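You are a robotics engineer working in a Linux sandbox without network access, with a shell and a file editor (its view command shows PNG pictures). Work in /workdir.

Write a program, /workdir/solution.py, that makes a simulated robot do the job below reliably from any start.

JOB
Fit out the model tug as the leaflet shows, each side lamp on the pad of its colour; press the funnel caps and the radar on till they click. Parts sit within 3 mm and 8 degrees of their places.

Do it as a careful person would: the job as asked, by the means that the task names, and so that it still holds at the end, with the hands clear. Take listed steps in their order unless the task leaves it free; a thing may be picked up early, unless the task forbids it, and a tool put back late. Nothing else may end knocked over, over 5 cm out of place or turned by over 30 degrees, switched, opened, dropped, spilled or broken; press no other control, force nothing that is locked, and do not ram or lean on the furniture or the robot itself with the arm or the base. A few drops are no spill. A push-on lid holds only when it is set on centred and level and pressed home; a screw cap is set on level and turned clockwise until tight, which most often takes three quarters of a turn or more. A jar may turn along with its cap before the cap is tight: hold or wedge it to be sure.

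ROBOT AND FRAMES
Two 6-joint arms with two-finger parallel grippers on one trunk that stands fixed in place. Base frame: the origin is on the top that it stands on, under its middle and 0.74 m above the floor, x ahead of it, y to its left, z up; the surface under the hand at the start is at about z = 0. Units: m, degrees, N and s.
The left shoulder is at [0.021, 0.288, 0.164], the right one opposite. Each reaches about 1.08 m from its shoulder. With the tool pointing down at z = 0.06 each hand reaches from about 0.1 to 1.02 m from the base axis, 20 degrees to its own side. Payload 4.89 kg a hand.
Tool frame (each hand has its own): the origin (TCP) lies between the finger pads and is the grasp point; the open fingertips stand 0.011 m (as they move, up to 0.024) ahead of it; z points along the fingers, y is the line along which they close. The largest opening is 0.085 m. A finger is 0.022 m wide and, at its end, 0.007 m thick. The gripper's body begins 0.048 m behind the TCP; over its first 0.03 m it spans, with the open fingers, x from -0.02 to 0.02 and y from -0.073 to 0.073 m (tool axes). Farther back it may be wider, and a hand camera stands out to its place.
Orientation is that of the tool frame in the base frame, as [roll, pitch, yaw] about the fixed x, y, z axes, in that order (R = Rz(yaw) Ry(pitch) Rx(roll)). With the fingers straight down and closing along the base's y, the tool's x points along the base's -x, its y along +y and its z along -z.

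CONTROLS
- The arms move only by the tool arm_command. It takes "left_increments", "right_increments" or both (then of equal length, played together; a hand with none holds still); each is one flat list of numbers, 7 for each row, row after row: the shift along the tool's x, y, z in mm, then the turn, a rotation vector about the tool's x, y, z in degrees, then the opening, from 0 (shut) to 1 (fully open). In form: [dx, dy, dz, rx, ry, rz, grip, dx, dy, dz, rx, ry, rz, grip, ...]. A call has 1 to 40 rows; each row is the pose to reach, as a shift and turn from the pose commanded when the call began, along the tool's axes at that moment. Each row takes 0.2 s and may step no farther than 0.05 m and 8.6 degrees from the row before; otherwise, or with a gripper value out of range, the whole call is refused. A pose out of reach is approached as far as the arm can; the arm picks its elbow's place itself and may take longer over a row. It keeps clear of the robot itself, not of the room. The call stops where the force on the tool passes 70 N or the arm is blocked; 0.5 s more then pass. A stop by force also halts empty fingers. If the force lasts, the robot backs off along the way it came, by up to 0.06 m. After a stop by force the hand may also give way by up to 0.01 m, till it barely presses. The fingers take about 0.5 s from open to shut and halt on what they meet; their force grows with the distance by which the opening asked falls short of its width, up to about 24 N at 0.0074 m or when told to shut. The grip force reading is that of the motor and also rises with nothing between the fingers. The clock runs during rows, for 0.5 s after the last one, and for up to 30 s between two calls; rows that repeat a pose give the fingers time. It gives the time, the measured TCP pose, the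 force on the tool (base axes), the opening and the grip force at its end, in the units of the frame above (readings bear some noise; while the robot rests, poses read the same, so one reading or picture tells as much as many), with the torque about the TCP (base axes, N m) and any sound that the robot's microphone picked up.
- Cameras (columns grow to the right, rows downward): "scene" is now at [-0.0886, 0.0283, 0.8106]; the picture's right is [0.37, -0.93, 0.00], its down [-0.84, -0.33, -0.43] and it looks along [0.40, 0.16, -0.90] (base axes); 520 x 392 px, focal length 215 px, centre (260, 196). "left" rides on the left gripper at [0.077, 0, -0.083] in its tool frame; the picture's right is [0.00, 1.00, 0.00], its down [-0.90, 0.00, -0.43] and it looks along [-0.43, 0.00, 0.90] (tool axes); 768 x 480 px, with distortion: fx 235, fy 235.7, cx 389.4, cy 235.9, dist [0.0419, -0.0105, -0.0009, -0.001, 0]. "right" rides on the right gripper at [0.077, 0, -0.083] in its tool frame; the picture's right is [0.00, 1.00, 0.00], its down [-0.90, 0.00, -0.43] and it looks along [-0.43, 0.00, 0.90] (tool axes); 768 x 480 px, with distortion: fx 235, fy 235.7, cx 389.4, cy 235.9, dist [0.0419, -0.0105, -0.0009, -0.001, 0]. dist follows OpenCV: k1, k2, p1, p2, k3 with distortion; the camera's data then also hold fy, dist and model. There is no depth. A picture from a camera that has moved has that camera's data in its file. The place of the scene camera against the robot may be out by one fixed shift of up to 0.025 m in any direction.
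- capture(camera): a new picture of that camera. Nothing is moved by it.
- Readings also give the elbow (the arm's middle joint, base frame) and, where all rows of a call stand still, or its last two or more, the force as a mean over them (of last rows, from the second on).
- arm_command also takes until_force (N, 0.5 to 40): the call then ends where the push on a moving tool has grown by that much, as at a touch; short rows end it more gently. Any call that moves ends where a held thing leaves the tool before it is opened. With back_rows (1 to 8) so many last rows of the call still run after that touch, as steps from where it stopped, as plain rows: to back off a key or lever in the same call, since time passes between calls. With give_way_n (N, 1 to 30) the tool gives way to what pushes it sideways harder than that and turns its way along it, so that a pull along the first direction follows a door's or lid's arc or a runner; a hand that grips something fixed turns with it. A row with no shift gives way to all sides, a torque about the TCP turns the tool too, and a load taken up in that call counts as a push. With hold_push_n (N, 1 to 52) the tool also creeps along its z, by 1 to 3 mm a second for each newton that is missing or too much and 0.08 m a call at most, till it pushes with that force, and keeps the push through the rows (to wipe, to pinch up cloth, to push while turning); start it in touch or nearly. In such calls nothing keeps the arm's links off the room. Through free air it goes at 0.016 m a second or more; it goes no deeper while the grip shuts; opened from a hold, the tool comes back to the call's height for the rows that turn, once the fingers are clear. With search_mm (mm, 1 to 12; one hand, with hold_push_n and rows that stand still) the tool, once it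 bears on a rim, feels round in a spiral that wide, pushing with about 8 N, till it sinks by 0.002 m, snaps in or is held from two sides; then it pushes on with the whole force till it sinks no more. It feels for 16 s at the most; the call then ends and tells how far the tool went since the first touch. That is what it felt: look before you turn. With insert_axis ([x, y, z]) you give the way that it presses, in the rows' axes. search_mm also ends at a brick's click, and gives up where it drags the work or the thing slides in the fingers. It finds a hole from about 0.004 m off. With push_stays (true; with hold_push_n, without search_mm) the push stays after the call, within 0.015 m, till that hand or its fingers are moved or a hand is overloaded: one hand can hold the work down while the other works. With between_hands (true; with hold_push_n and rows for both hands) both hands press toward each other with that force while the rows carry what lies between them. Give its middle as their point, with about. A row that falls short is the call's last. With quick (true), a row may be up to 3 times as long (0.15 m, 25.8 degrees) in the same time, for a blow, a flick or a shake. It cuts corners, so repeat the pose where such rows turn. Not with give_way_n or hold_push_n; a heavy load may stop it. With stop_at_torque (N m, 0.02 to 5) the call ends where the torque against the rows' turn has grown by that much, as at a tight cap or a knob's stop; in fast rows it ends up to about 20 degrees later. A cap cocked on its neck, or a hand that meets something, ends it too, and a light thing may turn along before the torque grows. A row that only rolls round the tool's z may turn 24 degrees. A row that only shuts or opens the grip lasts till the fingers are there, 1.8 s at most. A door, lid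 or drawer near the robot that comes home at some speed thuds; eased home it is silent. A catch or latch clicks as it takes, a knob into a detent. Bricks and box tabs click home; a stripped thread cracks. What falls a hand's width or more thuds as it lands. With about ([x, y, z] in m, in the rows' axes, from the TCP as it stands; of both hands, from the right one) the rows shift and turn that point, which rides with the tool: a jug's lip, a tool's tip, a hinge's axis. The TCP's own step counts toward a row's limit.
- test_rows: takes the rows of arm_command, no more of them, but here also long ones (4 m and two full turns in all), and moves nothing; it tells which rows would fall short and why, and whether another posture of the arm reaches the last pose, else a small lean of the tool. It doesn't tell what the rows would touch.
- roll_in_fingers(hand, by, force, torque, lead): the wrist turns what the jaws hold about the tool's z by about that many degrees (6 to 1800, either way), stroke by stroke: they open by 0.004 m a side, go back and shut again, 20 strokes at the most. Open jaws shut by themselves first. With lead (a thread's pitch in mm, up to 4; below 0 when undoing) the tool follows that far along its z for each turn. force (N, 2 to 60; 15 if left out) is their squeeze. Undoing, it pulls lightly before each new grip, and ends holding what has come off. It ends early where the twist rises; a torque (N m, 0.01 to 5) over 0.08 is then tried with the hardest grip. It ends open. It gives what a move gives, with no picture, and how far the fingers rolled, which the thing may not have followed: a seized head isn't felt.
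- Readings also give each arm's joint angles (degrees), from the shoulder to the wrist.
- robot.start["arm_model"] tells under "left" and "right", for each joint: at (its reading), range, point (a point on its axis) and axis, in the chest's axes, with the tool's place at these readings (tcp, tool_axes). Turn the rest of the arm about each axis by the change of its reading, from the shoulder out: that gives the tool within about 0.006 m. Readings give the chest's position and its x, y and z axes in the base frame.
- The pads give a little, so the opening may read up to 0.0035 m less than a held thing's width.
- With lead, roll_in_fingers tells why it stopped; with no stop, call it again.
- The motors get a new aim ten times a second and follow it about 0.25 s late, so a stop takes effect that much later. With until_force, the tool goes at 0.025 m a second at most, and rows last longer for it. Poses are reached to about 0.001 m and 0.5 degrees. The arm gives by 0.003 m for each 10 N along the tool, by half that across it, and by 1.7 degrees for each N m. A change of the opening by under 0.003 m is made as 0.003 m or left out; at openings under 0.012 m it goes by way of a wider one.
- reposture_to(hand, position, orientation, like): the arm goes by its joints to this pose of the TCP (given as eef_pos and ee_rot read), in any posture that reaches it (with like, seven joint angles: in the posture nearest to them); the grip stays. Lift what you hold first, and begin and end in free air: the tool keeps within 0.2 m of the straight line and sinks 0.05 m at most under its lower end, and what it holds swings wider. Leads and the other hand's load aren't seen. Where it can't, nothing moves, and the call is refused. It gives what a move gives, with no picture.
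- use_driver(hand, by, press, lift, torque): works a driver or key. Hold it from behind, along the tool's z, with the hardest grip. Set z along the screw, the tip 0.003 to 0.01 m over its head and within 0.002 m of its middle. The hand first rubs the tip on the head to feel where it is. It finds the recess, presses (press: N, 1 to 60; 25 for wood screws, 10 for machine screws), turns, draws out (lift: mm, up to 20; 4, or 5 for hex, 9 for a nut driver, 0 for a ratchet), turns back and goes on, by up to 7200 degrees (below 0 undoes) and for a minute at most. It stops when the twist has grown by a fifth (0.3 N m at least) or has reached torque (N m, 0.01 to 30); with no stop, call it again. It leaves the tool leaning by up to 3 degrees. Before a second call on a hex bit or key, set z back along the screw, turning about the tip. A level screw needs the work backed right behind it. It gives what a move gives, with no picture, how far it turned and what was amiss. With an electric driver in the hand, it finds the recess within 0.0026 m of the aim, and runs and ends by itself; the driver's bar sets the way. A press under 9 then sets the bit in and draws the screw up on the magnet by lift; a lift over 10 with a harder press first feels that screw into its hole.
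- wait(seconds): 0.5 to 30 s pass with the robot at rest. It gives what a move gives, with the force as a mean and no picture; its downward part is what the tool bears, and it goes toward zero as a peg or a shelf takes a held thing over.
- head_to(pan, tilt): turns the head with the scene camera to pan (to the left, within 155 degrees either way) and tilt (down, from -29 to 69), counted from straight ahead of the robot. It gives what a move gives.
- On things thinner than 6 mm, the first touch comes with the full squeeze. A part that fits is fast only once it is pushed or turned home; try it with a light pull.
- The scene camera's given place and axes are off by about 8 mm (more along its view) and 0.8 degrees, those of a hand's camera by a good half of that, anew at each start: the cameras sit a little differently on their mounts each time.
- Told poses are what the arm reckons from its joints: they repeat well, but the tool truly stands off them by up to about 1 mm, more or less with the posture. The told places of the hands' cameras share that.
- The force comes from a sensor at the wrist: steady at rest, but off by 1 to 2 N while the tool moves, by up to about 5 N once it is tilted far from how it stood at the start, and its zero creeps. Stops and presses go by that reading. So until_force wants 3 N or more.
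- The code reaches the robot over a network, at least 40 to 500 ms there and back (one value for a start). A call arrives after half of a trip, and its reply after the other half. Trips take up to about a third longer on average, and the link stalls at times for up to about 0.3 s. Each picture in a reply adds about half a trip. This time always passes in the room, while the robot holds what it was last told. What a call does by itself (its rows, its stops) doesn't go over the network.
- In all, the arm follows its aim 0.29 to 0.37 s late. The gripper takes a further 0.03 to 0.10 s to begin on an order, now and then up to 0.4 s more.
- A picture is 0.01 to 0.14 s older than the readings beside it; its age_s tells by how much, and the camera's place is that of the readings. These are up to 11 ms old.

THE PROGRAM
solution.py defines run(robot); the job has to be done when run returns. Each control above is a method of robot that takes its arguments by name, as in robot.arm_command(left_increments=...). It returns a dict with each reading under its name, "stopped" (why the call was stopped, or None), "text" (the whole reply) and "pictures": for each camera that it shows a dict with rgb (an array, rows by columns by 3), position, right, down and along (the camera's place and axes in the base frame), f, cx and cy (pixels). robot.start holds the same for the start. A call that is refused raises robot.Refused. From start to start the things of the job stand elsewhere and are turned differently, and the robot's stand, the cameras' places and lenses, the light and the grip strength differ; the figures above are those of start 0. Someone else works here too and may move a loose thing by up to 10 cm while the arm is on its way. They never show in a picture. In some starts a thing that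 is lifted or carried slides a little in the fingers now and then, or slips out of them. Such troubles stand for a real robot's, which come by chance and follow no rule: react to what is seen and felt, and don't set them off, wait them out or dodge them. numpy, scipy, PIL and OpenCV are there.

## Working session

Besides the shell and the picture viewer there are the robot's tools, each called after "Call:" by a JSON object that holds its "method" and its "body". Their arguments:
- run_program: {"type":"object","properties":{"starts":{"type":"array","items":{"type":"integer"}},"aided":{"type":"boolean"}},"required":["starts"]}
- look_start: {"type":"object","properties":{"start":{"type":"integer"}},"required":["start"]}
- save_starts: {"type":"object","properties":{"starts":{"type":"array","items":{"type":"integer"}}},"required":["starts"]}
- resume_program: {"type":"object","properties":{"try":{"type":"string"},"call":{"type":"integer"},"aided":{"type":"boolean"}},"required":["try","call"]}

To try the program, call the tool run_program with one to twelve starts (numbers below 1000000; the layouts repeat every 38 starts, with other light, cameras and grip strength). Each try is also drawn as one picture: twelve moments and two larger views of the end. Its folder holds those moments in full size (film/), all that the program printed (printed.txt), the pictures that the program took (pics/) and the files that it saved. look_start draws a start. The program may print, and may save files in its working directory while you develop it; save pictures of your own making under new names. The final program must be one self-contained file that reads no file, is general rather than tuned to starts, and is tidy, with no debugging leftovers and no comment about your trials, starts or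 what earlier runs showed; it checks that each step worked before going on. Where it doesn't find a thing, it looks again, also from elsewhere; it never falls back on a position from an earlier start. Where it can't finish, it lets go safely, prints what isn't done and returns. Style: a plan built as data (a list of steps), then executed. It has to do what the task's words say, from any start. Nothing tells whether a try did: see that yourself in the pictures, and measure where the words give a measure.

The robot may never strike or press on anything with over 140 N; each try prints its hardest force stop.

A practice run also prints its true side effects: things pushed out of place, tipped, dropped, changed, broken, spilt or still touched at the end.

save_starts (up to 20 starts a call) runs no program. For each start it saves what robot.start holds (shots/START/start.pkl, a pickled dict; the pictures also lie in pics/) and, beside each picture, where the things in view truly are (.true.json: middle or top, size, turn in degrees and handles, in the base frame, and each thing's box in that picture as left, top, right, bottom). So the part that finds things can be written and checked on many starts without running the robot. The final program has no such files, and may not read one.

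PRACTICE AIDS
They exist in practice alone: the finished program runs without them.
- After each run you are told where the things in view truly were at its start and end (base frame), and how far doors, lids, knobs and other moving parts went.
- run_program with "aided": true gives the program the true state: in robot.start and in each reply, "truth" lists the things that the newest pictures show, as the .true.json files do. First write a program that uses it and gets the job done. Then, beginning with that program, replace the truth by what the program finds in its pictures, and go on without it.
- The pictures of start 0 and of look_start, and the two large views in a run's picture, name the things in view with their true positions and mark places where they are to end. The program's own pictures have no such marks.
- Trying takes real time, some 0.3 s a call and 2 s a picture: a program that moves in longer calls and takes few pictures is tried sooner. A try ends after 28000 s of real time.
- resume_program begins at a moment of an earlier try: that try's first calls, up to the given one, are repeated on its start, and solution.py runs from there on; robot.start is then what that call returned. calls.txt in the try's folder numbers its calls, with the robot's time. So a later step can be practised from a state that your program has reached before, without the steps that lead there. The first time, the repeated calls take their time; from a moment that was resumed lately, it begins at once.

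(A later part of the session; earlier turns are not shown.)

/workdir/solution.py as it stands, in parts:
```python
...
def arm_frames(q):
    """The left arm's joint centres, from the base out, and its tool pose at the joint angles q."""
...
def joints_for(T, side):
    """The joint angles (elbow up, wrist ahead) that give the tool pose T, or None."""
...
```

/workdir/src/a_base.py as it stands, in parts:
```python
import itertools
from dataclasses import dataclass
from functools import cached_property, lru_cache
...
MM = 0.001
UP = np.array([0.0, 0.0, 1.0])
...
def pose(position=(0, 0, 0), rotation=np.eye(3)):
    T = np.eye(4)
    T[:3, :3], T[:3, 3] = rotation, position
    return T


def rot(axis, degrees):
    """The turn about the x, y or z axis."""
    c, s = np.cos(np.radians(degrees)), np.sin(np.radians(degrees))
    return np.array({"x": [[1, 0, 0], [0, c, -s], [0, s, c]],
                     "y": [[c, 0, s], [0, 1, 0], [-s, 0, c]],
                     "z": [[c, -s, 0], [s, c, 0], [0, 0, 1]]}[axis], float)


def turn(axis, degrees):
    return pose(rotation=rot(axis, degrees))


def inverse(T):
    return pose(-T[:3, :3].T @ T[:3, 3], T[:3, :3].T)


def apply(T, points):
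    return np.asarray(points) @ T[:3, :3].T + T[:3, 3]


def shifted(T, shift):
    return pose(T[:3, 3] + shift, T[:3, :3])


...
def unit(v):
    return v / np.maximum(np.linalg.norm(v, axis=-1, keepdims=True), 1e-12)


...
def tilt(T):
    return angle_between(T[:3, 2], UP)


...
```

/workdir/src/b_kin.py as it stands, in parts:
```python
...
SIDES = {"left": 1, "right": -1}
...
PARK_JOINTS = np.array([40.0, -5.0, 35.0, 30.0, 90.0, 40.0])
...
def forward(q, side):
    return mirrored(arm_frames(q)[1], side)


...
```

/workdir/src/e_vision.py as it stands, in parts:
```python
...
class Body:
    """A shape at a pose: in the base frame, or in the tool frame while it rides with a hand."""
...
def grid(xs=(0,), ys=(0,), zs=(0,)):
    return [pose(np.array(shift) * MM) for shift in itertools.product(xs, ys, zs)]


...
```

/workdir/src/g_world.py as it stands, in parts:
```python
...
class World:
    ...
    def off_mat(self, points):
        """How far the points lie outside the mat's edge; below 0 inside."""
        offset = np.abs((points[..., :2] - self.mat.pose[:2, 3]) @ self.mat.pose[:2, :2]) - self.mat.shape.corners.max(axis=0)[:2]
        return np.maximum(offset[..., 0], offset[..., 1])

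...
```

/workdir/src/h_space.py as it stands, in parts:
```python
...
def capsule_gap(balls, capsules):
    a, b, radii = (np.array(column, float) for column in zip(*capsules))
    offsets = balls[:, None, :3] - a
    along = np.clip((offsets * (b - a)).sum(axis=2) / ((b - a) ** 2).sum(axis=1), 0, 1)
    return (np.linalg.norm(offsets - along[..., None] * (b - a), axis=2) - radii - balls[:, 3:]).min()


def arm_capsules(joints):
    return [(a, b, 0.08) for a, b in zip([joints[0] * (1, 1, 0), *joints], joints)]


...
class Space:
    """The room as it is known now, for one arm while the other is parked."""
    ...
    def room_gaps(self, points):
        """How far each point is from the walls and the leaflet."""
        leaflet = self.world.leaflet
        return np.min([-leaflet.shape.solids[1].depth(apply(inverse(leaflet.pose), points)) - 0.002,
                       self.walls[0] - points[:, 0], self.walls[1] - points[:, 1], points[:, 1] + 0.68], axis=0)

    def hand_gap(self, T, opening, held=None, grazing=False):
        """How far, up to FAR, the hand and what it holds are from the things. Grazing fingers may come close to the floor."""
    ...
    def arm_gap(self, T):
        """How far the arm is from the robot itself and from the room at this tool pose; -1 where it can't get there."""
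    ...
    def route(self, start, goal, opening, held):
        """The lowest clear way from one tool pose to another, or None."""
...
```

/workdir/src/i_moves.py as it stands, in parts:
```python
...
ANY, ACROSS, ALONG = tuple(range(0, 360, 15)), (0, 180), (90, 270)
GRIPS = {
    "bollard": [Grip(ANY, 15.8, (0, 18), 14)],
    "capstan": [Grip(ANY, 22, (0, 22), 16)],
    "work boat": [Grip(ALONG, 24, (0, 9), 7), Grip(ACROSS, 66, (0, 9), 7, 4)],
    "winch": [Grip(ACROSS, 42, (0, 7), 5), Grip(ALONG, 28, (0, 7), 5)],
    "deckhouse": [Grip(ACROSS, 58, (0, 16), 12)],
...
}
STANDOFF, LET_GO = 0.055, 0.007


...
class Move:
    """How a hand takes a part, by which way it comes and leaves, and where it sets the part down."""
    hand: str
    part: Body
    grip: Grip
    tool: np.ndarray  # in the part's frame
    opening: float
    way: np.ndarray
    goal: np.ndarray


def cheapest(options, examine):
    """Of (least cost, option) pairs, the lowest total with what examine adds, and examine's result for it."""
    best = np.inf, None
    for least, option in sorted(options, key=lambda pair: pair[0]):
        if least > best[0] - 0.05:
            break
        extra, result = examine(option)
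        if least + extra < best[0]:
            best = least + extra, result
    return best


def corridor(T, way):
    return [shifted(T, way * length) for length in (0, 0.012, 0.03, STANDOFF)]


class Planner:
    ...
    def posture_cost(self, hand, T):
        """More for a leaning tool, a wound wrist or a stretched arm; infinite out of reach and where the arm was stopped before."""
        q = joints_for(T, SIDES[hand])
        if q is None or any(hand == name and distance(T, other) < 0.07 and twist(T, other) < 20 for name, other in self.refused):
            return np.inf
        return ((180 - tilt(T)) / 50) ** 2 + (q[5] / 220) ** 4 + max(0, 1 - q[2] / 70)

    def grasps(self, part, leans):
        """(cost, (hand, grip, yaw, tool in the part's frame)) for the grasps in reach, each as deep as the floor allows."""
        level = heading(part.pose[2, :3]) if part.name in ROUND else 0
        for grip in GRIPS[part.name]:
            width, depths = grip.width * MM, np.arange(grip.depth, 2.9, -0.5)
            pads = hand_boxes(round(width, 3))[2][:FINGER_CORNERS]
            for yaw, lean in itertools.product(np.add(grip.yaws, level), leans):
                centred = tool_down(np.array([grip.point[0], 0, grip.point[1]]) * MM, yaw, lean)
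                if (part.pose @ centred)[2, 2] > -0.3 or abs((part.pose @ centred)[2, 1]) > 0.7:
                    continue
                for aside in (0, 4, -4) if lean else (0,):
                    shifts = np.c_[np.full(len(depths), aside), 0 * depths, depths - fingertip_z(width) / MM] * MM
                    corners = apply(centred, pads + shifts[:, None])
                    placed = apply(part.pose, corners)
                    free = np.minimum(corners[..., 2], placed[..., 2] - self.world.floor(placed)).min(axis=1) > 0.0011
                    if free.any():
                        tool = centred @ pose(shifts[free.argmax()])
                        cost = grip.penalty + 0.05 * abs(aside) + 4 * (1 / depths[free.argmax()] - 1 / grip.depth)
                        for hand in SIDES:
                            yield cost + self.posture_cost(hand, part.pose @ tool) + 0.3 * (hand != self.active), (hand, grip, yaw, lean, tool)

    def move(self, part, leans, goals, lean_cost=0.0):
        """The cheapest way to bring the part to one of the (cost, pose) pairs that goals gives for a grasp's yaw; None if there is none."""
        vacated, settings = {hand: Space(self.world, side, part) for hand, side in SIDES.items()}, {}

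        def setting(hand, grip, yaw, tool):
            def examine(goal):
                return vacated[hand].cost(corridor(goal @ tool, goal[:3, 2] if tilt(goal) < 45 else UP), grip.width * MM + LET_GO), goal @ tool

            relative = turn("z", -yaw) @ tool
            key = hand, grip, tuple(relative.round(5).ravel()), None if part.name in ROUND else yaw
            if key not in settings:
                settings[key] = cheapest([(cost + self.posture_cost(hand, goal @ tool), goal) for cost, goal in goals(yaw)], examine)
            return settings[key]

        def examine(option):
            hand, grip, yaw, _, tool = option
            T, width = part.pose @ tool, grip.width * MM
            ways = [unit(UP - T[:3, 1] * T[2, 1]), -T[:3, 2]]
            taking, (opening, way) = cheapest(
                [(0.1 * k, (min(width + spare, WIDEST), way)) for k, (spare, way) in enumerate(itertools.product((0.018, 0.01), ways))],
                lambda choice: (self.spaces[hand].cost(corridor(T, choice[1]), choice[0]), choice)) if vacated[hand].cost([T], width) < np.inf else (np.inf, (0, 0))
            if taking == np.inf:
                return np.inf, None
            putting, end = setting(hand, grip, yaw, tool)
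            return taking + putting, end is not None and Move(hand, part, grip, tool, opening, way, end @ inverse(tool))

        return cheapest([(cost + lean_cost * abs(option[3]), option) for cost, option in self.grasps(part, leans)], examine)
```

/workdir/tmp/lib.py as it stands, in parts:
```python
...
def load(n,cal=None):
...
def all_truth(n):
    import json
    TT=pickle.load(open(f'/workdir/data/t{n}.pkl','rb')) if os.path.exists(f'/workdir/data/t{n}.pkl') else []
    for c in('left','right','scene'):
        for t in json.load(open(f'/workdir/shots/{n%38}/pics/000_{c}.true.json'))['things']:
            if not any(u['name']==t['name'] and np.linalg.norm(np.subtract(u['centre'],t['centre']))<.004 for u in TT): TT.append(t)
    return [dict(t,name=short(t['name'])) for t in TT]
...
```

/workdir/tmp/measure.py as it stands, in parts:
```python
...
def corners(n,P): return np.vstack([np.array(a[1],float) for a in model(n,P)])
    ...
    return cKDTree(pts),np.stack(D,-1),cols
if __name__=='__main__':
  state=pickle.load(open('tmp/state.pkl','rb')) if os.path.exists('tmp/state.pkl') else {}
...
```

```bash
cd /workdir && export OMP_NUM_THREADS=1 && python3 - <<'E'
exec(open('tmp/lib.py').read())
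s=pickle.load(open('shots/3/start.pkl','rb'))
print(s.keys()); print(s['text'][-1500:] if 'text' in s else None)
print({k:v for k,v in s['pictures']['left'].items() if k!='rgb'})
print(forward(PARK_JOINTS,1))
print(all_truth(39)[:2])
P=pickle.load(open('runs/007_start14/probe.pkl','rb')); print(len(P),P[0][2][:300])
E
ls runs/009_start39 runs/009_start39/pics | head -20
```

```text
dict_keys(['stopped', 'text', 'clock', 'left_eef_pos', 'left_ee_rot', 'left_contact_force', 'left_torque', 'left_grip_width', 'left_grip_force', 'left_joint angles', 'left_elbow', 'right_eef_pos', 'right_ee_rot', 'right_contact_force', 'right_torque', 'right_grip_width', 'right_grip_force', 'right_joint angles', 'right_elbow', 'chest position', 'chest axes', 'head pan, tilt', 'pictures', 'arm_model'])
clock: 0.0
left_eef_pos: [0.4723, 0.0457, 0.3872]
left_ee_rot: [-179.9, 0.0, 180.0]
left_contact_force: [0.0, 0.0, 0.0]
left_torque: [0.0, 0.0, 0.0]
left_grip_width: 0.0853
left_grip_force: 0.1
left_joint angles: [28.3, 6.9, 0.0, 76.8, 83.7, 90.0, 28.3]
left_elbow: [0.101, 0.3902, 0.586]
right_eef_pos: [0.5108, -0.5391, 0.375]
right_ee_rot: [-180.0, -0.1, -179.9]
right_contact_force: [0.0, 0.0, 0.0]
right_torque: [0.0, 0.0, 0.0]
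right_grip_width: 0.0853
right_grip_force: 0.0
right_joint angles: [-31.5, -6.0, 0.0, 91.5, 85.5, 90.0, -31.6]
right_elbow: [0.0259, -0.391, 0.5868]
chest position: [-0.0001, 0.0001, 0.1638]
chest axes: [[1.0, 0.0004, 0.0], [-0.0004, 1.0, 0.0], [0.0, 0.0, 1.0]]
head pan, tilt: [11.1, 66.0]
{'position': array([0.4 , 0.05, 0.47]), 'right': array([-0.,  1., -0.]), 'down': array([0.9 , 0.  , 0.43]), 'along': array([ 0.43, -0.  , -0.9 ]), 'f': 235.0, 'cx': 389.4, 'cy': 235.9, 'fy': 235.7, 'dist': array([ 0.04, -0.01, -0.  , -0.  ,  0.  ]), 'model': 'radial', 'age_s': 0.024}
[[-1.    0.   -0.    0.17]
 [ 0.    1.   -0.    0.15]
 [ 0.   -0.   -1.    0.68]
 [ 0.    0.    0.    1.  ]]
[{'name': 'hull', 'centre': [0.2, 0.065, 0.046], 'size': [0.343, 0.109, 0.075], 'yaw': 105.0, 'tilt': 0, 'foot_top_z': [0.008, 0.083]}, {'name': 'deckhouse', 'centre': [0.203, 0.357, 0.027], 'size': [0.118, 0.058, 0.037], 'yaw': 63.0, 'tilt': 0, 'foot_top_z': [0.008, 0.045]}]
400 right hand would fall short: row 4 (row 4: joint 6 at its end (1 is at the shoulder); short by 0.03 m and 52.0 degrees; another posture of the arm reaches the last pose)
runs/009_start39:
calls.txt
film
film.png
pics
printed.txt
shots.pkl
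solution.py
truth.pkl

runs/009_start39/pics:
000_left.json
000_left.png
000_right.json
000_right.png
000_scene.json
000_scene.png
007_left.json
007_left.png
008_right.json
```

```bash
cd /workdir && export OMP_NUM_THREADS=1 && python3 - <<'E'
import re
s=open('src/i_moves.py').read()
s=s.replace('''STANDOFF, LET_GO = 0.055, 0.007
''','''LET_GO = 0.007
UPRIGHT_LEANS, RIGHTING_LEANS, LYING_LEANS = (0, 12, -12, 25, -25), (-35, -28, -20, 55, 62, 70), (90, -90, 105, 75, -105, -75)
''')
s=s.replace('''    way: np.ndarray
    goal: np.ndarray
''','''    way: np.ndarray
    goal: np.ndarray
    final: bool = False
''')
s=s.replace('''def corridor(T, way):
    return [shifted(T, way * length) for length in (0, 0.012, 0.03, STANDOFF)]
''','''def standoff(part, T):
    """How far from a part at the pose T a hand stops to look, with its fingers clear of it."""
    return max(0.055, np.ptp(apply(T, part.shape.corners)[:, 2]) + 0.02)


def corridor(T, way):
    return [shifted(T, way * share) for share in (0, 0.2, 0.5, 1)]
''')
s=s.replace('''corridor(goal @ tool, goal[:3, 2] if tilt(goal) < 45 else UP), grip.width * MM + LET_GO), goal @ tool''','''corridor(goal @ tool, UP * standoff(part, goal)), grip.width * MM + LET_GO), goal @ tool''')
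s=s.replace('''ways = [unit(UP - T[:3, 1] * T[2, 1]), -T[:3, 2]]''','''ways = standoff(part, part.pose) * unit(np.array([UP - T[:3, 1] * T[2, 1], -T[:3, 2]]))''')
s+='''
    def free_spots(self, part):
        """(cost, place) for some places on the mat with room all round, the roomiest and nearest."""
        spots = apply(self.world.mat.pose, [T[:3, 3] for T in grid(range(-120, 121, 20), range(-360, 361, 20), (MAT_HEIGHT / MM,))])
        space, size = Space(self.world, 1, part), np.ptp(part.shape.corners[:, :2], axis=0).max() / 2
        spots = spots[self.world.off_mat(spots) < -size - 0.012]
        room = np.minimum(cKDTree(space.points[:, :2]).query(spots[:, :2])[0], space.room_gaps(spots) - 0.03) - size
        costs = 0.03 / np.maximum(room, 0.001) + 2 * np.linalg.norm(spots - part.centre, axis=1) + 3 * np.abs(spots[:, 1]) ** 2
        chosen = []
        for k in np.argsort(costs):
            if room[k] > 0.015 and all(np.linalg.norm(spots[k] - other) > 0.05 for _, other in chosen):
                chosen.append((costs[k], spots[k]))
        return chosen[:10]

    def onto(self, part, seat):
        """The cheapest move of the part straight to its seat."""
        def goals(yaw):
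            if part.name in ROUND:
                return [(0, seat @ turn("z", spin - yaw)) for spin in ANY]
            return [(0, seat @ turn("z", spin)) for spin in (ACROSS if part.name in TWO_WAY else (0,))]

        cost, move = self.move(part, UPRIGHT_LEANS, goals)
        return cost, move and replace(move, final=True)

    def stand_up(self, part):
        """The cheapest move that stands the part upright on a free spot."""
        places = [(cost, pose(spot, rot("z", spin))) for cost, spot in self.free_spots(part) for spin in ANY[::2]]
        leans = RIGHTING_LEANS if tilt(part.pose) > 45 else UPRIGHT_LEANS + (40, 55)
        return self.move(part, leans, lambda yaw: [(cost, place @ turn("z", -yaw)) for cost, place in places])

    def lay_aside(self, part):
        """The cheapest move that lays the part on its side on a free spot."""
        def goals(yaw):
            options = []
            for lie in (90, -90):
                turned = turn("y", lie) @ turn("z", -yaw)
                resting = pose(-apply(turned, part.shape.centre) * (1, 1, 0) - UP * apply(turned, part.shape.corners)[:, 2].min()) @ turned
                options += [(cost, pose(spot, rot("z", spin)) @ resting) for cost, spot in spots for spin in ANY[::2]]
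            return options

        spots = self.free_spots(part)
        return self.move(part, LYING_LEANS + ((180, 155, -155) if tilt(part.pose) > 135 else ()), goals)

    def next_move(self, parts, seat):
        """The next move toward getting one of these like parts onto the seat, or None."""
        for planning in (lambda part: self.onto(part, seat), self.stand_up, self.lay_aside):
            cost, move = min((planning(part) for part in parts), key=lambda option: option[0])
            if move:
                return move
        return None
'''
open('src/i_moves.py','w').write(s)
s=open('src/a_base.py').read()
s=s.replace('from dataclasses import dataclass','from dataclasses import dataclass, replace')
open('src/a_base.py','w').write(s)
E
cat > src/j_plan.py <<'E'


# ---------------------------------------------------------------- the plan

@dataclass(frozen=True)
class Step:
    """A part, the seat of its foot in the hull's frame (mm), and whether it has to click."""
    part: str
    seat: tuple
    click: bool = False

    @property
    def place(self):
        return pose(np.array(self.seat) * MM)


# In the leaflet's order.
PLAN = [
    Step("bollard", (-148, 22, 66)), Step("bollard", (-148, -22, 66)),
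    Step("bollard", (108, 27, 66)), Step("bollard", (108, -27, 66)), Step("capstan", (140, 0, 66)),
    Step("work boat", (-112, 0, 66)), Step("winch", (-66, 0, 66)),
    Step("deckhouse", (22, 0, 66)),
    Step("funnel", (-16, 15, 93.8)), Step("funnel", (-16, -15, 93.8)), Step("wheelhouse", (51, 0, 93.8)),
    Step("funnel cap", (-16, 15, 133.5), click=True), Step("funnel cap", (-16, -15, 133.5), click=True), Step("roof", (51, 0, 123.6)),
    Step("searchlight", (72, 0, 135.4)), Step("green lamp", (51, -21, 135.5)), Step("red lamp", (51, 21, 135.5)),
    Step("mast", (32, 0, 135.4)),
    Step("radar", (32, 0, 190.4), click=True),
]
E
cat > tmp/plan1.py <<'E'
exec(open('tmp/lib.py').read())
def world(n):
    W=World()
    for name,T in pickle.load(open(f'tmp/w/all{n}.pkl','rb')):
        b=Body(name,SHAPES[name],T)
        if name in KIT: W.loose.append(b)
        else: setattr(W,name,b)
    return W
def desc(m):
    T=m.part.pose@m.tool; G=m.goal@m.tool
    return f"{m.part.name}{'' if m.final else '*'}[{m.hand[0]} g{GRIPS[m.part.name].index(m.grip)} t{tilt(m.part.pose):.0f} l{180-tilt(T):.0f}>{180-tilt(G):.0f}"
if __name__=='__main__':
  for n in map(int,sys.argv[1:]):
    W=world(n); act=None; out=[]; cur={h:forward(PARK_JOINTS,s) for h,s in SIDES.items()}; t00=time.time()
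    for st in PLAN:
        for k in range(4):
            t0=time.time()
            m=Planner(W,act,[]).next_move([b for b in W.loose if b.name==st.part],W.hull.pose@st.place)
            if not m: out.append(f'NONE:{st.part}'); b=[b for b in W.loose if b.name==st.part][0]; b.pose=W.hull.pose@st.place; W.loose.remove(b); W.fitted.append(b); break
            t1=time.time(); h=m.hand; sd=SIDES[h]; bad=''
            if act and act!=h:
                if Space(W,SIDES[act]).route(cur[act],forward(PARK_JOINTS,SIDES[act]),WIDEST,None) is None: bad+=' NOPARK'
                cur[act]=forward(PARK_JOINTS,SIDES[act])
            act=h; A=shifted(m.part.pose@m.tool,m.way); B=shifted(m.goal@m.tool,UP*standoff(m.part,m.goal))
            if Space(W,sd).route(cur[h],A,m.opening,None) is None: bad+=' NOROUTE1'
            if Space(W,sd,m.part).route(A,B,m.grip.width*MM,Body('h',m.part.shape,inverse(m.tool),True)) is None: bad+=' NOROUTE2'
            cur[h]=B
            if bad or not m.final or t1-t0>2 or 180-tilt(m.part.pose@m.tool)>15: out.append(desc(m)+f'{bad} {t1-t0:.1f}s]')
            m.part.pose=m.goal
            if m.final: W.loose.remove(m.part); W.fitted.append(m.part); break
    print(n,f'{time.time()-t00:.0f}s',' '.join(out),flush=True)
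E
timeout 500 python3 tmp/plan1.py 39 42
```

```text
Traceback (most recent call last):
  File "/workdir/tmp/plan1.py", line 18, in <module>
    m=Planner(W,act,[]).next_move([b for b in W.loose if b.name==st.part],W.hull.pose@st.place)
  File "/workdir/src/i_moves.py", line 176, in next_move
    cost, move = min((planning(part) for part in parts), key=lambda option: option[0])
                 ~~~^^^^^^^^^^^^^^^^^^^^^^^^^^^^^^^^^^^^^^^^^^^^^^^^^^^^^^^^^^^^^^^^^^
  File "/workdir/src/i_moves.py", line 176, in <genexpr>
    cost, move = min((planning(part) for part in parts), key=lambda option: option[0])
                      ~~~~~~~~^^^^^^
  File "/workdir/src/i_moves.py", line 175, in <lambda>
    for planning in (lambda part: self.onto(part, seat), self.stand_up, self.lay_aside):
                                  ~~~~~~~~~^^^^^^^^^^^^
  File "/workdir/src/i_moves.py", line 151, in onto
    cost, move = self.move(part, UPRIGHT_LEANS, goals)
                 ~~~~~~~~~^^^^^^^^^^^^^^^^^^^^^^^^^^^^
  File "/workdir/src/i_moves.py", line 129, in move
    return cheapest([(cost + lean_cost * abs(option[3]), option) for cost, option in self.grasps(part, leans)], examine)
  File "/workdir/src/i_moves.py", line 55, in cheapest
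    extra, result = examine(option)
                    ~~~~~~~^^^^^^^^
  File "/workdir/src/i_moves.py", line 121, in examine
    taking, (opening, way) = cheapest(
            ^^^^^^^^^^^^^^
TypeError: cannot unpack non-iterable NoneType object
```

```bash
cd /workdir && export OMP_NUM_THREADS=1 && python3 - <<'E'
s=open('src/i_moves.py').read()
a=s.index('    def move(self, part, leans, goals'); b=s.index('    def free_spots')
s=s[:a]+'''    def move(self, part, leans, goals):
        """The cost of the cheapest move to one of the (cost, pose) pairs that goals gives for a grasp's yaw, and that move or None."""
        vacated, settings = {hand: Space(self.world, side, part) for hand, side in SIDES.items()}, {}

        def taking(hand, T, width):
            ways = standoff(part, part.pose) * unit(np.array([UP - T[:3, 1] * T[2, 1], -T[:3, 2]]))
            choices = itertools.product(np.minimum(width + np.array([0.018, 0.01]), WIDEST), ways)
            return cheapest([(0.1 * k, choice) for k, choice in enumerate(choices)],
                            lambda choice: (self.spaces[hand].cost(corridor(T, choice[1]), choice[0]), choice))

        def setting(hand, width, yaw, tool):
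            key = hand, width, tuple((turn("z", -yaw) @ tool).round(5).ravel()), None if part.name in ROUND else yaw
            if key not in settings:
                settings[key] = cheapest(
                    [(cost + self.posture_cost(hand, goal @ tool), goal) for cost, goal in goals(yaw)],
                    lambda goal: (vacated[hand].cost(corridor(goal @ tool, UP * standoff(part, goal)), width + LET_GO), goal @ tool))
            return settings[key]

        def examine(option):
            hand, grip, yaw, tool = option
            T, width = part.pose @ tool, grip.width * MM
            first, approach = taking(hand, T, width) if vacated[hand].cost([T], width) < np.inf else (np.inf, None)
            second, end = setting(hand, width, yaw, tool) if approach else (np.inf, None)
            return first + second, None if end is None else Move(hand, part, grip, tool, *approach, end @ inverse(tool))

        return cheapest(list(self.grasps(part, leans)), examine)

'''+s[b:]
s=s.replace('(hand, grip, yaw, lean, tool)','(hand, grip, yaw, tool)')
s=s.replace("if least > best[0] - 0.05:","if least >= best[0] - 0.05:")
open('src/i_moves.py','w').write(s)
E
timeout 550 python3 tmp/plan1.py 39 42
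```

```text
39 59s bollard[l g0 t0 l0>3 18.8s] bollard[l g0 t0 l0>3 11.2s] bollard[r g0 t0 l0>3 7.3s] bollard[r g0 t0 l0>3 2.8s] capstan[r g0 t0 l25>25 1.8s] NONE:deckhouse funnel cap[r g0 t0 l0>3 2.9s] green lamp[r g0 t0 l0>3 2.7s] red lamp[r g0 t0 l0>3 2.6s] mast[r g0 t0 l0>3 2.7s] radar*[r g0 t90 l35>55 0.6s]
42 48s bollard[r g0 t0 l0>0 14.4s] bollard[r g0 t0 l0>0 6.3s] bollard[r g0 t0 l0>0 3.6s] bollard*[r g0 t84 l6>0 0.4s] bollard*[r g0 t90 l0>0 0.6s] bollard*[r g0 t90 l0>0 0.6s] bollard*[r g0 t90 l0>0 0.6s] capstan*[r g0 t84 l49>35 0.7s] work boat[r g0 t0 l25>25 0.3s] funnel*[r g0 t90 l35>55 0.4s] funnel cap[r g0 t0 l12>12 3.6s] green lamp[l g0 t0 l0>0 3.0s] red lamp[l g0 t0 l0>0 3.9s] mast[l g0 t0 l0>0 3.9s] radar*[l g0 t90 l1>0 0.4s] radar*[l g0 t90 l0>0 0.3s] radar*[l g0 t90 l0>0 0.3s] radar*[l g0 t90 l0>0 0.3s]
```

```bash
cd /workdir && export OMP_NUM_THREADS=1 && python3 - <<'E'
exec(open('tmp/plan1.py').read().split("if __name__")[0])
W=world(42)
for b in W.loose:
    if tilt(b.pose)>45: print(b.name,b.pose[:3,3]*1000,b.pose[:3,2],b.pose[:3,1])
b=[b for b in W.loose if b.name=='bollard' and tilt(b.pose)>45][0]
P=Planner(W,None,[])
G=sorted(P.grasps(b,RIGHTING_LEANS),key=lambda p:p[0]); print(len(G))
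V={h:Space(W,s,b) for h,s in SIDES.items()}
for c,(h,g,yaw,tool) in G[:14]:
    T=b.pose@tool; print(round(c,2),h,round(yaw),round(180-tilt(T)),round(180-tilt(tool)),P.spaces[h].arm_gap(T),P.spaces[h].hand_gap(T,.034,grazing=True),V[h].hand_gap(T,.0158,grazing=True))
print(P.free_spots(b)[:4])
W=world(39); b=[b for b in W.loose if b.name=='deckhouse'][0]; print(b.pose)
P=Planner(W,None,[])
G=sorted(P.grasps(b,UPRIGHT_LEANS),key=lambda p:p[0]); print(len(G))
V={h:Space(W,s,b) for h,s in SIDES.items()}
for c,(h,g,yaw,tool) in G[:14]:
    T=b.pose@tool; print(round(c,2),h,round(yaw),round(180-tilt(T)),round(180-tilt(tool)),P.spaces[h].arm_gap(T),P.spaces[h].hand_gap(T,.076,grazing=True),V[h].hand_gap(T,.058,grazing=True))
E
```

```text
capstan [ 327.05 -336.85    7.46] [ 0.17 -0.98  0.1 ] [-0.63 -0.19 -0.76]
radar [ 419.15 -117.85   15.04] [-1.    0.06  0.  ] [ 0.06  1.   -0.01]
bollard [ 475.92 -295.63    5.56] [ 0.99 -0.06  0.1 ] [-0.02 -0.94 -0.34]
funnel [ 474.87 -341.56    9.61] [ 0.06 -1.    0.01] [ 0.35  0.01 -0.94]
16
1.72 left -20 14 70 -0.017765714896719118 0.0075155166 0.013791290271446613
1.73 left -20 14 70 -0.020856260249702566 0.00745605 0.013573024543268274
2.12 left -20 22 62 -0.04566286911972945 0.0074664215 0.014649971670345277
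2.28 left -20 14 70 -0.023949912607509984 0.00745605 0.013354758815090004
2.33 right 160 49 35 -0.07105653790450699 -0.03198932716530756 -0.03198932716530756
2.39 left -20 22 62 -0.04894704337633486 0.00745605 0.013320394284636813
2.82 right 160 56 28 -0.09121820181140121 -0.04866070816423729 -0.04866070816423729
inf left -20 29 55 -1 0.00745605 0.012097590838882136
inf right -20 29 55 -1 0.00745605 0.012097590838882136
inf right -20 22 62 -1 0.00745605 0.013320394284636813
inf right -20 22 62 -1 0.0074664215 0.014649971670345277
inf right -20 14 70 -1 0.00745605 0.013573024543268274
inf right -20 14 70 -1 0.00745605 0.013354758815090004
inf right -20 14 70 -1 0.0075155166 0.013791290271446613
[(np.float64(0.7967295621474642), array([ 0.41, -0.26,  0.01])), (np.float64(1.0676253138541054), array([ 0.37, -0.18,  0.01])), (np.float64(1.151166801584312), array([ 0.29, -0.18,  0.01])), (np.float64(1.1802187622951428), array([0.39, 0.02, 0.01]))]
[[ 0.46 -0.89  0.    0.2 ]
 [ 0.89  0.46 -0.01  0.36]
 [ 0.01  0.    1.    0.01]
 [ 0.    0.    0.    1.  ]]
52
0.36 right 0 0 0 -0.018804391147433458 0.008999985 0.015
0.36 right 0 12 12 -0.01931690069222093 0.008999985 0.014695838
0.56 right 0 25 25 -0.018300004807583023 0.0 0.0
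0.56 right 0 12 12 -0.01931148923799776 0.008999981 0.015
0.56 right 0 12 12 -0.019162915327536056 0.008999985 0.012231407
0.64 right 0 12 12 -0.016834154698342846 0.008999981 0.015
0.76 right 0 25 25 -0.018758199555799673 0.0 0.0
0.81 right 0 25 25 -0.017583301952335664 0.0 0.0
0.82 right 0 12 12 -0.017634401314720702 0.008999985 0.015
0.85 right 0 12 12 -0.015885367036089545 0.008999981 0.015
1.2 right 0 25 25 -0.013353996596482245 0.008999981 0.015
1.37 right 0 25 25 -0.014519288152238005 0.008999981 0.015
1.49 right 0 25 25 -0.01183492429568428 0.008999981 0.014567676330831149
inf left 0 0 0 -1 0.008999985 0.015
```

```bash
cd /workdir && export OMP_NUM_THREADS=1 && grep -n "probe" -B25 -A12 runs/007_start14/solution.py | tail -50; python3 - <<'E'
exec(open('tmp/plan1.py').read().split("if __name__")[0])
import collections,re
P=pickle.load(open('runs/007_start14/probe.pkl','rb'))
def parts(T,side):
    q=joints_for(T,side)
    if q is None: return None
    joints = arm_frames(q)[0] * (1, side, 1)
    upper, fore, wrist = (np.c_[np.vstack([np.linspace(joints[k], joints[k + 1], count) for k, count in links]), np.full(size, radius)]
                              for links, size, radius in ((((1, 7), (2, 2)), 9, 0.06), (((3, 7),), 7, 0.055), (((4, 3), (5, 3)), 6, 0.065)))
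    hand=np.c_[apply(T, HAND_BALLS[:, :3]), HAND_BALLS[:, 3]]
    j,t=arm_frames(PARK_JOINTS); other=arm_capsules(np.r_[j,[t[:3,3]]]*(1,-side,1))
    d={}
    for n,b in (('hand',hand),('upper',upper),('fore',fore),('wrist',wrist)):
        d[n+'-head']=capsule_gap(b,HEAD); d[n+'-other']=capsule_gap(b,other)
        if n in('hand','wrist'): d[n+'-own']=capsule_gap(b,arm_capsules(joints)[:3])
    return d
R=[]
for T,q,text in P:
    d=parts(T,-1)
    if d is None: continue
    k=min(d,key=d.get); R.append((d[k],k,re.sub(r'row \d+','',text[:260])))
R.sort()
for r in R:
    ok='would fall short' not in r[2]
    if -0.04<r[0]<0.02 or (not ok and r[0]>0): print(round(r[0]*1000),r[1],'OK' if ok else r[2][30:130])
W=world(39); b=[b for b in W.loose if b.name=='deckhouse'][0]
for c,(h,g,yaw,tool) in sorted(Planner(W,None,[]).grasps(b,UPRIGHT_LEANS),key=lambda p:p[0])[:1]: print({k:round(v*1000) for k,v in parts(b.pose@tool,-1).items()},joints_for(b.pose@tool,-1))
E
```

```text
183-    b.park('right'); b.park('left'); b.snap('scene'); b.snap('left'); b.snap('right')
184-    print(b.last['text'])
185-    h='right'; T=tool_down([0.33,0.05,0.2],20)
186-    def err(tag):
187-        M=b.pose(h); print(tag,(M[:3,3]-b.cmd[h][:3,3])*1000,np.degrees(rotvec(M[:3,:3]@b.cmd[h][:3,:3].T)),b.last[h+'_contact_force'],b.last['clock'])
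188-    A=b.cmd[h]; b.play(h,[between(A,T,i/16) for i in range(1,17)],track=True); err('arrive')
189-    for i in range(2): b.last=robot.wait(seconds=0.5); err('wait')
190-    for d in [(0,0,0),(0,0,0),(1,0,0),(0,1,0),(-.5,0,0),(0,-.5,0),(.3,.3,0),(0,0,-10),(0,0,-10),(0,0,-10),(0,0,30),(30,0,0),(-30,0,0),(0,30,0),(0,-30,0),(0,0,-40),(0,0,40)]:
191-        b.play(h,[shifted(b.cmd[h],np.array(d)*MM)],track=True); err(str(d))
192-    print('time',time.time()-t0); t0=time.time()
193-    b.goto(h,tool_down([0.36,-0.15,0.3]))
194-    out=[]; P0=b.pose(h)
195-    while len(out)<400:
196-        if len(out)%2: r=rng.uniform(0.12,0.32); a=np.radians(rng.uniform(-20,80)); p=[0.06+r*np.cos(a),-0.42+r*np.sin(a),rng.uniform(0.02,0.15)]
197-        else: p=[rng.uniform(0.03,0.25),rng.uniform(-0.2,0.52),rng.uniform(0.02,0.15)]
198-        T=tool_down(p,rng.uniform(-180,180),rng.uniform(-45,45)*(rng.random()<.7))
199-        q=joints_for(T,-1)
200-        if q is None: continue
201-        q0=b.q(h); qv=q.copy(); via=shifted(T,[0.1,0,0.12])
202-        path=[forward(q0+(q-q0)*i/4,-1) for i in range(1,5)]
203-        for k in range(3): path[k][:3,3]+=[0.06,0,0.05]
204-        try: t=robot.test_rows(right_increments=b.rows(h,path,P0))['text']
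205-        except robot.Refused as e: t='refused '+str(e)
206-        out.append((T,q,t))
207-    print('time',time.time()-t0)
208:    pickle.dump(out,open('probe.pkl','wb')); b.save()
-39 hand-own (: the arm would meet the robot's body; short by 0.032 m and 7.0 degrees; no clear posture reaches t
-38 wrist-head OK
-38 hand-head OK
-38 hand-own (: the arm would meet the robot's body; short by 0.042 m and 4.0 degrees; no clear posture reaches t
-38 hand-other (: the arm would meet the robot's body; short by 0.032 m and 2.0 degrees; no clear posture reaches t
-38 hand-other (: the arm would meet the other arm; short by 0.034 m and 6.0 degrees; no clear posture reaches the 
-37 wrist-head (: joint 6 at its end (1 is at the shoulder); short by 0.021 m and 30.0 degrees; another posture of 
-37 hand-own (: the arm would meet the robot's body; short by 0.031 m and 2.0 degrees; no clear posture reaches t
-36 hand-other (: the arm would meet the robot's body; short by 0.022 m and 1.0 degrees; no clear posture reaches t
-36 hand-other (: the arm would meet the other arm; short by 0.024 m and 3.0 degrees; no clear posture reaches the 
-36 hand-own (: the arm would meet the robot's body; short by 0.025 m and 1.0 degrees; no clear posture reaches t
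-36 hand-other (: joint 6 at its end (1 is at the shoulder); short by 0.053 m and 67.0 degrees; no clear posture re
-35 hand-own (: the arm would meet the robot's body; short by 0.074 m and 155.0 degrees; no clear posture reaches
-35 hand-other (: the arm would meet the other arm; short by 0.033 m and 5.0 degrees; no clear posture reaches the 
-35 wrist-head (: the arm would meet the robot's body; short by 0.038 m and 8.0 degrees; no clear posture reaches t
-34 wrist-head OK
-33 hand-other (: the arm would meet the robot's body; short by 0.068 m and 0.0 degrees; no clear posture reaches t
-32 hand-own (: the arm would meet the robot's body; short by 0.057 m and 12.0 degrees; no clear posture reaches 
-32 hand-other (: the arm would meet the other arm; short by 0.006 m and 1.0 degrees; no clear posture reaches the 
-32 hand-other (: the arm would meet the robot's body; short by 0.047 m and 1.0 degrees; no clear posture reaches t
-31 hand-head OK
-31 hand-other (: the arm would meet the other arm; short by 0.066 m and 70.0 degrees; no clear posture reaches the
-30 hand-own (: the arm would meet the robot's body; short by 0.023 m and 2.0 degrees; no clear posture reaches t
-30 hand-own (: the arm would meet the robot's body; short by 0.02 m and 2.0 degrees; no clear posture reaches th
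-30 hand-other (: the arm would meet the other arm; short by 0.082 m and 2.0 degrees; no clear posture reaches the 
-29 wrist-head OK
-28 wrist-head OK
-28 hand-other (: the arm would meet the other arm; short by 0.018 m and 1.0 degrees; no clear posture reaches the 
-27 hand-other (: the arm would meet the other arm; short by 0.047 m and 6.0 degrees; no clear posture reaches the 
-26 hand-own (: the arm would meet the robot's body; short by 0.031 m and 3.0 degrees; no clear posture reaches t
-23 hand-head OK
-23 hand-other (: the arm would meet the other arm; short by 0.012 m and 2.0 degrees; no clear posture reaches the 
-23 wrist-head OK
-22 hand-own (: the arm would meet the robot's body; short by 0.024 m and 2.0 degrees; no clear posture reaches t
-22 hand-own (: the arm would meet the robot's body; short by 0.025 m and 2.0 degrees; no clear posture reaches t
-21 hand-other (: the arm would meet the other arm; short by 0.021 m and 2.0 degrees; no clear posture reaches the 
-20 hand-own (: the arm would meet the robot's body; short by 0.015 m and 1.0 degrees; no clear posture reaches t
-20 hand-own (: the arm would meet the robot's body; short by 0.015 m and 1.0 degrees; no clear posture reaches t
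-19 hand-head (: joint 6 at its end (1 is at the shoulder); short by 0.021 m and 30.0 degrees; another posture of 
-19 hand-own (: the arm would meet the robot's body; short by 0.014 m and 2.0 degrees; no clear posture reaches t
-19 hand-own (: the arm would meet the robot's body; short by 0.024 m and 4.0 degrees; no clear posture reaches t
-18 hand-own (: the arm would meet the robot's body; short by 0.015 m and 4.0 degrees; no clear posture reaches t
-18 upper-head (: joint 6 at its end (1 is at the shoulder); short by 0.045 m and 45.0 degrees; no clear posture re
-17 hand-own (: the arm would meet the robot's body; short by 0.014 m and 1.0 degrees; no clear posture reaches t
-16 wrist-other OK
-14 hand-own (: the arm would meet the robot's body; short by 0.006 m and 1.0 degrees; no clear posture reaches t
-14 wrist-other OK
-14 hand-own OK
-14 hand-own (: the arm would meet the robot's body; short by 0.01 m and 3.0 degrees; no clear posture reaches th
-14 hand-own (: the arm would meet the robot's body; short by 0.012 m and 3.0 degrees; no clear posture reaches t
-13 hand-head OK
-11 hand-own (: the arm would meet the robot's body; short by 0.018 m and 0.0 degrees; no clear posture reaches t
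-11 wrist-own (: the arm would meet the robot's body; short by 0.01 m and 1.0 degrees; no clear posture reaches th
-10 wrist-own (: the arm would meet the robot's body; short by 0.009 m and 0.0 degrees; no clear posture reaches t
-10 hand-own OK
-10 wrist-own (: the arm would meet the robot's body; short by 0.009 m and 2.0 degrees; no clear posture reaches t
-9 wrist-own (: the arm would meet the robot's body; short by 0.006 m and 1.0 degrees; no clear posture reaches t
-9 wrist-own (: the arm would meet the robot's body; short by 0.007 m and 0.0 degrees; no clear posture reaches t
-8 hand-own OK
-8 upper-head (: joint 6 at its end (1 is at the shoulder); short by 0.035 m and 36.0 degrees; no clear posture re
-8 hand-head OK
-7 hand-head OK
-7 wrist-own (: the arm would meet the robot's body; short by 0.009 m and 1.0 degrees; no clear posture reaches t
-6 hand-other OK
-6 hand-head OK
-6 wrist-head OK
-6 wrist-own (: the arm would meet the robot's body; short by 0.004 m and 1.0 degrees; no clear posture reaches t
-6 hand-own OK
-5 hand-head OK
-5 hand-own OK
-5 hand-own OK
-4 hand-own OK
-4 wrist-own OK
-3 wrist-own OK
-3 hand-head OK
-3 hand-other (: joint 6 at its end (1 is at the shoulder); short by 0.052 m and 62.0 degrees; another posture of 
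-3 wrist-own OK
-2 wrist-own OK
-2 upper-head OK
-2 hand-own OK
-2 hand-head OK
-1 upper-head (: the arm would meet the robot's body; short by 0.028 m and 1.0 degrees; no clear posture reaches t
-1 hand-head (: joint 6 at its end (1 is at the shoulder); short by 0.015 m and 23.0 degrees; another posture of 
0 fore-head OK
0 hand-own OK
0 wrist-own OK
0 wrist-own OK
1 hand-head OK
2 hand-own OK
2 wrist-own OK
2 hand-own OK
2 hand-own OK
3 wrist-own OK
3 wrist-own OK
4 wrist-own OK
4 wrist-own OK
4 hand-own OK
5 wrist-head OK
5 hand-own OK
6 hand-own OK
6 hand-own OK
6 hand-other (: the arm would meet the robot's body; short by 0.012 m and 1.0 degrees; no clear posture reaches t
7 hand-head OK
7 hand-own (: joint 6 at its end (1 is at the shoulder); short by 0.012 m and 22.0 degrees; another posture of 
7 hand-own OK
8 hand-own OK
8 hand-head OK
8 hand-own OK
8 wrist-own OK
8 upper-head (: the arm would meet the robot's body; short by 0.012 m and 1.0 degrees; no clear posture reaches t
9 hand-other OK
10 hand-head (: joint 6 at its end (1 is at the shoulder); short by 0.025 m and 45.0 degrees; another posture of 
11 wrist-own OK
11 hand-other OK
12 wrist-own (: joint 6 at its end (1 is at the shoulder); short by 0.028 m and 48.0 degrees; another posture of 
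12 hand-own OK
12 wrist-own (: joint 6 at its end (1 is at the shoulder); short by 0.022 m and 40.0 degrees; another posture of 
13 hand-own OK
13 hand-own OK
13 wrist-own OK
14 hand-own OK
14 hand-head OK
15 hand-own (: the arm would meet the robot's body; short by 0.08 m and 156.0 degrees; another posture of the ar
15 hand-own OK
15 wrist-own OK
15 hand-own OK
16 wrist-own OK
17 wrist-own (: joint 6 at its end (1 is at the shoulder); short by 0.017 m and 32.0 degrees; another posture of 
17 hand-own OK
18 wrist-head (: joint 6 at its end (1 is at the shoulder); short by 0.028 m and 43.0 degrees; another posture of 
19 upper-head OK
19 wrist-own OK
19 hand-own OK
20 wrist-own OK
20 hand-own OK
22 hand-head (: joint 6 at its end (1 is at the shoulder); short by 0.028 m and 51.0 degrees; another posture of 
25 upper-head (: joint 3, 6 at its end (1 is at the shoulder); short by 0.06 m and 65.0 degrees; another posture o
28 hand-other (: joint 6 at its end (1 is at the shoulder); short by 0.032 m and 46.0 degrees; another posture of 
28 wrist-head (: joint 6 at its end (1 is at the shoulder); short by 0.012 m and 20.0 degrees; another posture of 
31 wrist-own (: joint 6 at its end (1 is at the shoulder); short by 0.006 m and 11.0 degrees; another posture of 
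32 hand-other (: joint 6 at its end (1 is at the shoulder); short by 0.023 m and 27.0 degrees; another posture of 
32 hand-head (: joint 6 at its end (1 is at the shoulder); short by 0.03 m and 52.0 degrees; another posture of t
33 wrist-head (: joint 6 at its end (1 is at the shoulder); short by 0.043 m and 67.0 degrees; another posture of 
38 hand-head (: joint 6 at its end (1 is at the shoulder); short by 0.01 m and 17.0 degrees; another posture of t
42 wrist-own (: joint 6 at its end (1 is at the shoulder); short by 0.016 m and 32.0 degrees; another posture of 
53 wrist-head (: joint 6 at its end (1 is at the shoulder); short by 0.024 m and 46.0 degrees; another posture of 
59 hand-head (: joint 6 at its end (1 is at the shoulder); short by 0.012 m and 22.0 degrees; another posture of 
66 hand-head (: joint 6 at its end (1 is at the shoulder); short by 0.019 m and 39.0 degrees; another posture of 
67 hand-own (: joint 6 at its end (1 is at the shoulder); short by 0.013 m and 24.0 degrees; another posture of 
68 hand-own (: joint 6 at its end (1 is at the shoulder); short by 0.015 m and 26.0 degrees; another posture of 
70 wrist-head (: joint 6 at its end (1 is at the shoulder); short by 0.032 m and 57.0 degrees; another posture of 
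84 wrist-own (: joint 6 at its end (1 is at the shoulder); short by 0.008 m and 17.0 degrees; another posture of 
107 hand-own (: joint 6 at its end (1 is at the shoulder); short by 0.017 m and 30.0 degrees; another posture of 
{'hand-head': 264, 'hand-other': -19, 'hand-own': 366, 'upper-head': 21, 'upper-other': 213, 'fore-head': 149, 'fore-other': 195, 'wrist-head': 232, 'wrist-other': 47, 'wrist-own': 247} [ 69.77  49.38  65.91 115.71  89.78   7.29]
```

```bash
cd /workdir && export OMP_NUM_THREADS=1 && python3 - <<'E'
exec(open('tmp/plan1.py').read().split("if __name__")[0])
P=pickle.load(open('runs/007_start14/probe.pkl','rb'))
a=sorted(round(q[5]) for T,q,t in P if 'joint 6' in t); print(a)
a=sorted(round(q[5]) for T,q,t in P if 'would fall short' not in t); print(a[:12],a[-12:])
s=pickle.load(open('shots/3/start.pkl','rb')); print([(j['at'],j['range']) for j in s['arm_model']['right']['joints']] if 'joints' in s['arm_model']['right'] else s['arm_model']['right'])
for T,q,t in [p for p in P if 'joint 6' in p[2]][:6]: print(q,t)
E
grep -n "JOINT_LOW\|JOINT_HIGH" runs/007_start14/solution.py | head -3
```

```text
[-168, -167, -167, -167, -166, -165, -162, -162, -159, -159, -152, -151, -151, -150, -146, -139, -136, -136, -135, -135, -132, -130, -129, -124, -122, -117, -116, -114, -94, 139, 141, 148, 159, 160, 161, 165, 168]
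[-160, -160, -160, -156, -156, -154, -149, -146, -146, -144, -143, -140] [154, 159, 159, 161, 161, 164, 164, 164, 165, 167, 167, 167]
{'at': [-31.5, -5.98, 0.0, 91.52, 85.51, 90.05, -31.61], 'range': [[-170.0, 170.0], [-95.0, 112.0], [0.0, 0.0], [2.0, 164.0], [-66.0, 273.0], [-170.0, 170.0], [-175.0, 175.0]], 'point': [[0.06, -0.42, 0.0], [0.1321, -0.3023, 0.0], [0.1321, -0.3023, 0.0], [0.0259, -0.3909, 0.4227], [0.3591, -0.5951, 0.4532], [0.4255, -0.4868, 0.4532], [0.5107, -0.5391, 0.3531]], 'axis': [[0.0, 0.0, 1.0], [0.5226, 0.8526, 0.0], [0.0, 0.0, 0.0], [0.5226, 0.8526, 0.0], [-0.5226, -0.8526, 0.0], [-0.8526, 0.5226, 0.0006], [-0.001, -0.0004, -1.0]], 'slides': [False, False, False, False, False, False, False], 'tcp': [0.5105, -0.5392, 0.2111], 'tool_axes': [[-1.0, -0.0018, 0.001], [-0.0018, 1.0, -0.0004], [-0.001, -0.0004, -1.0]]}
[  56.89   10.04  133.48  143.51   90.   -129.06] right hand would fall short: row 4 (row 4: joint 6 at its end (1 is at the shoulder); short by 0.03 m and 52.0 degrees; another posture of the arm reaches the last pose)
[  74.91   20.47  126.39  160.21   97.65 -150.73] right hand would fall short: row 4 (row 4: joint 6 at its end (1 is at the shoulder); short by 0.021 m and 30.0 degrees; another posture of the arm reaches the last pose)
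[-19.48 -58.55 153.29 111.07  86.41 167.93] right hand would fall short: row 4 (row 4: joint 6 at its end (1 is at the shoulder); short by 0.006 m and 11.0 degrees; another posture of the arm reaches the last pose)
[  69.85   26.29   87.46  113.76   90.   -136.16] right hand would fall short: row 4 (row 4: joint 6 at its end (1 is at the shoulder); short by 0.032 m and 46.0 degrees; another posture of the arm reaches the last pose)
[  44.78  -16.08  146.88  128.75   89.33 -161.78] right hand would fall short: row 4 (row 4: joint 6 at its end (1 is at the shoulder); short by 0.012 m and 22.0 degrees; another posture of the arm reaches the last pose)
[  64.66   13.77  123.19  156.31   96.44 -162.28] right hand would fall short: row 4 (row 4: joint 6 at its end (1 is at the shoulder); short by 0.012 m and 20.0 degrees; another posture of the arm reaches the last pose)
90:JOINT_LOW = np.array([-60, -60, 12, -60, 15, -168])
91:JOINT_HIGH = np.array([110, 100, 160, 265, 165, 168])
142:    return q if np.all(q >= JOINT_LOW) and np.all(q <= JOINT_HIGH) else None
```

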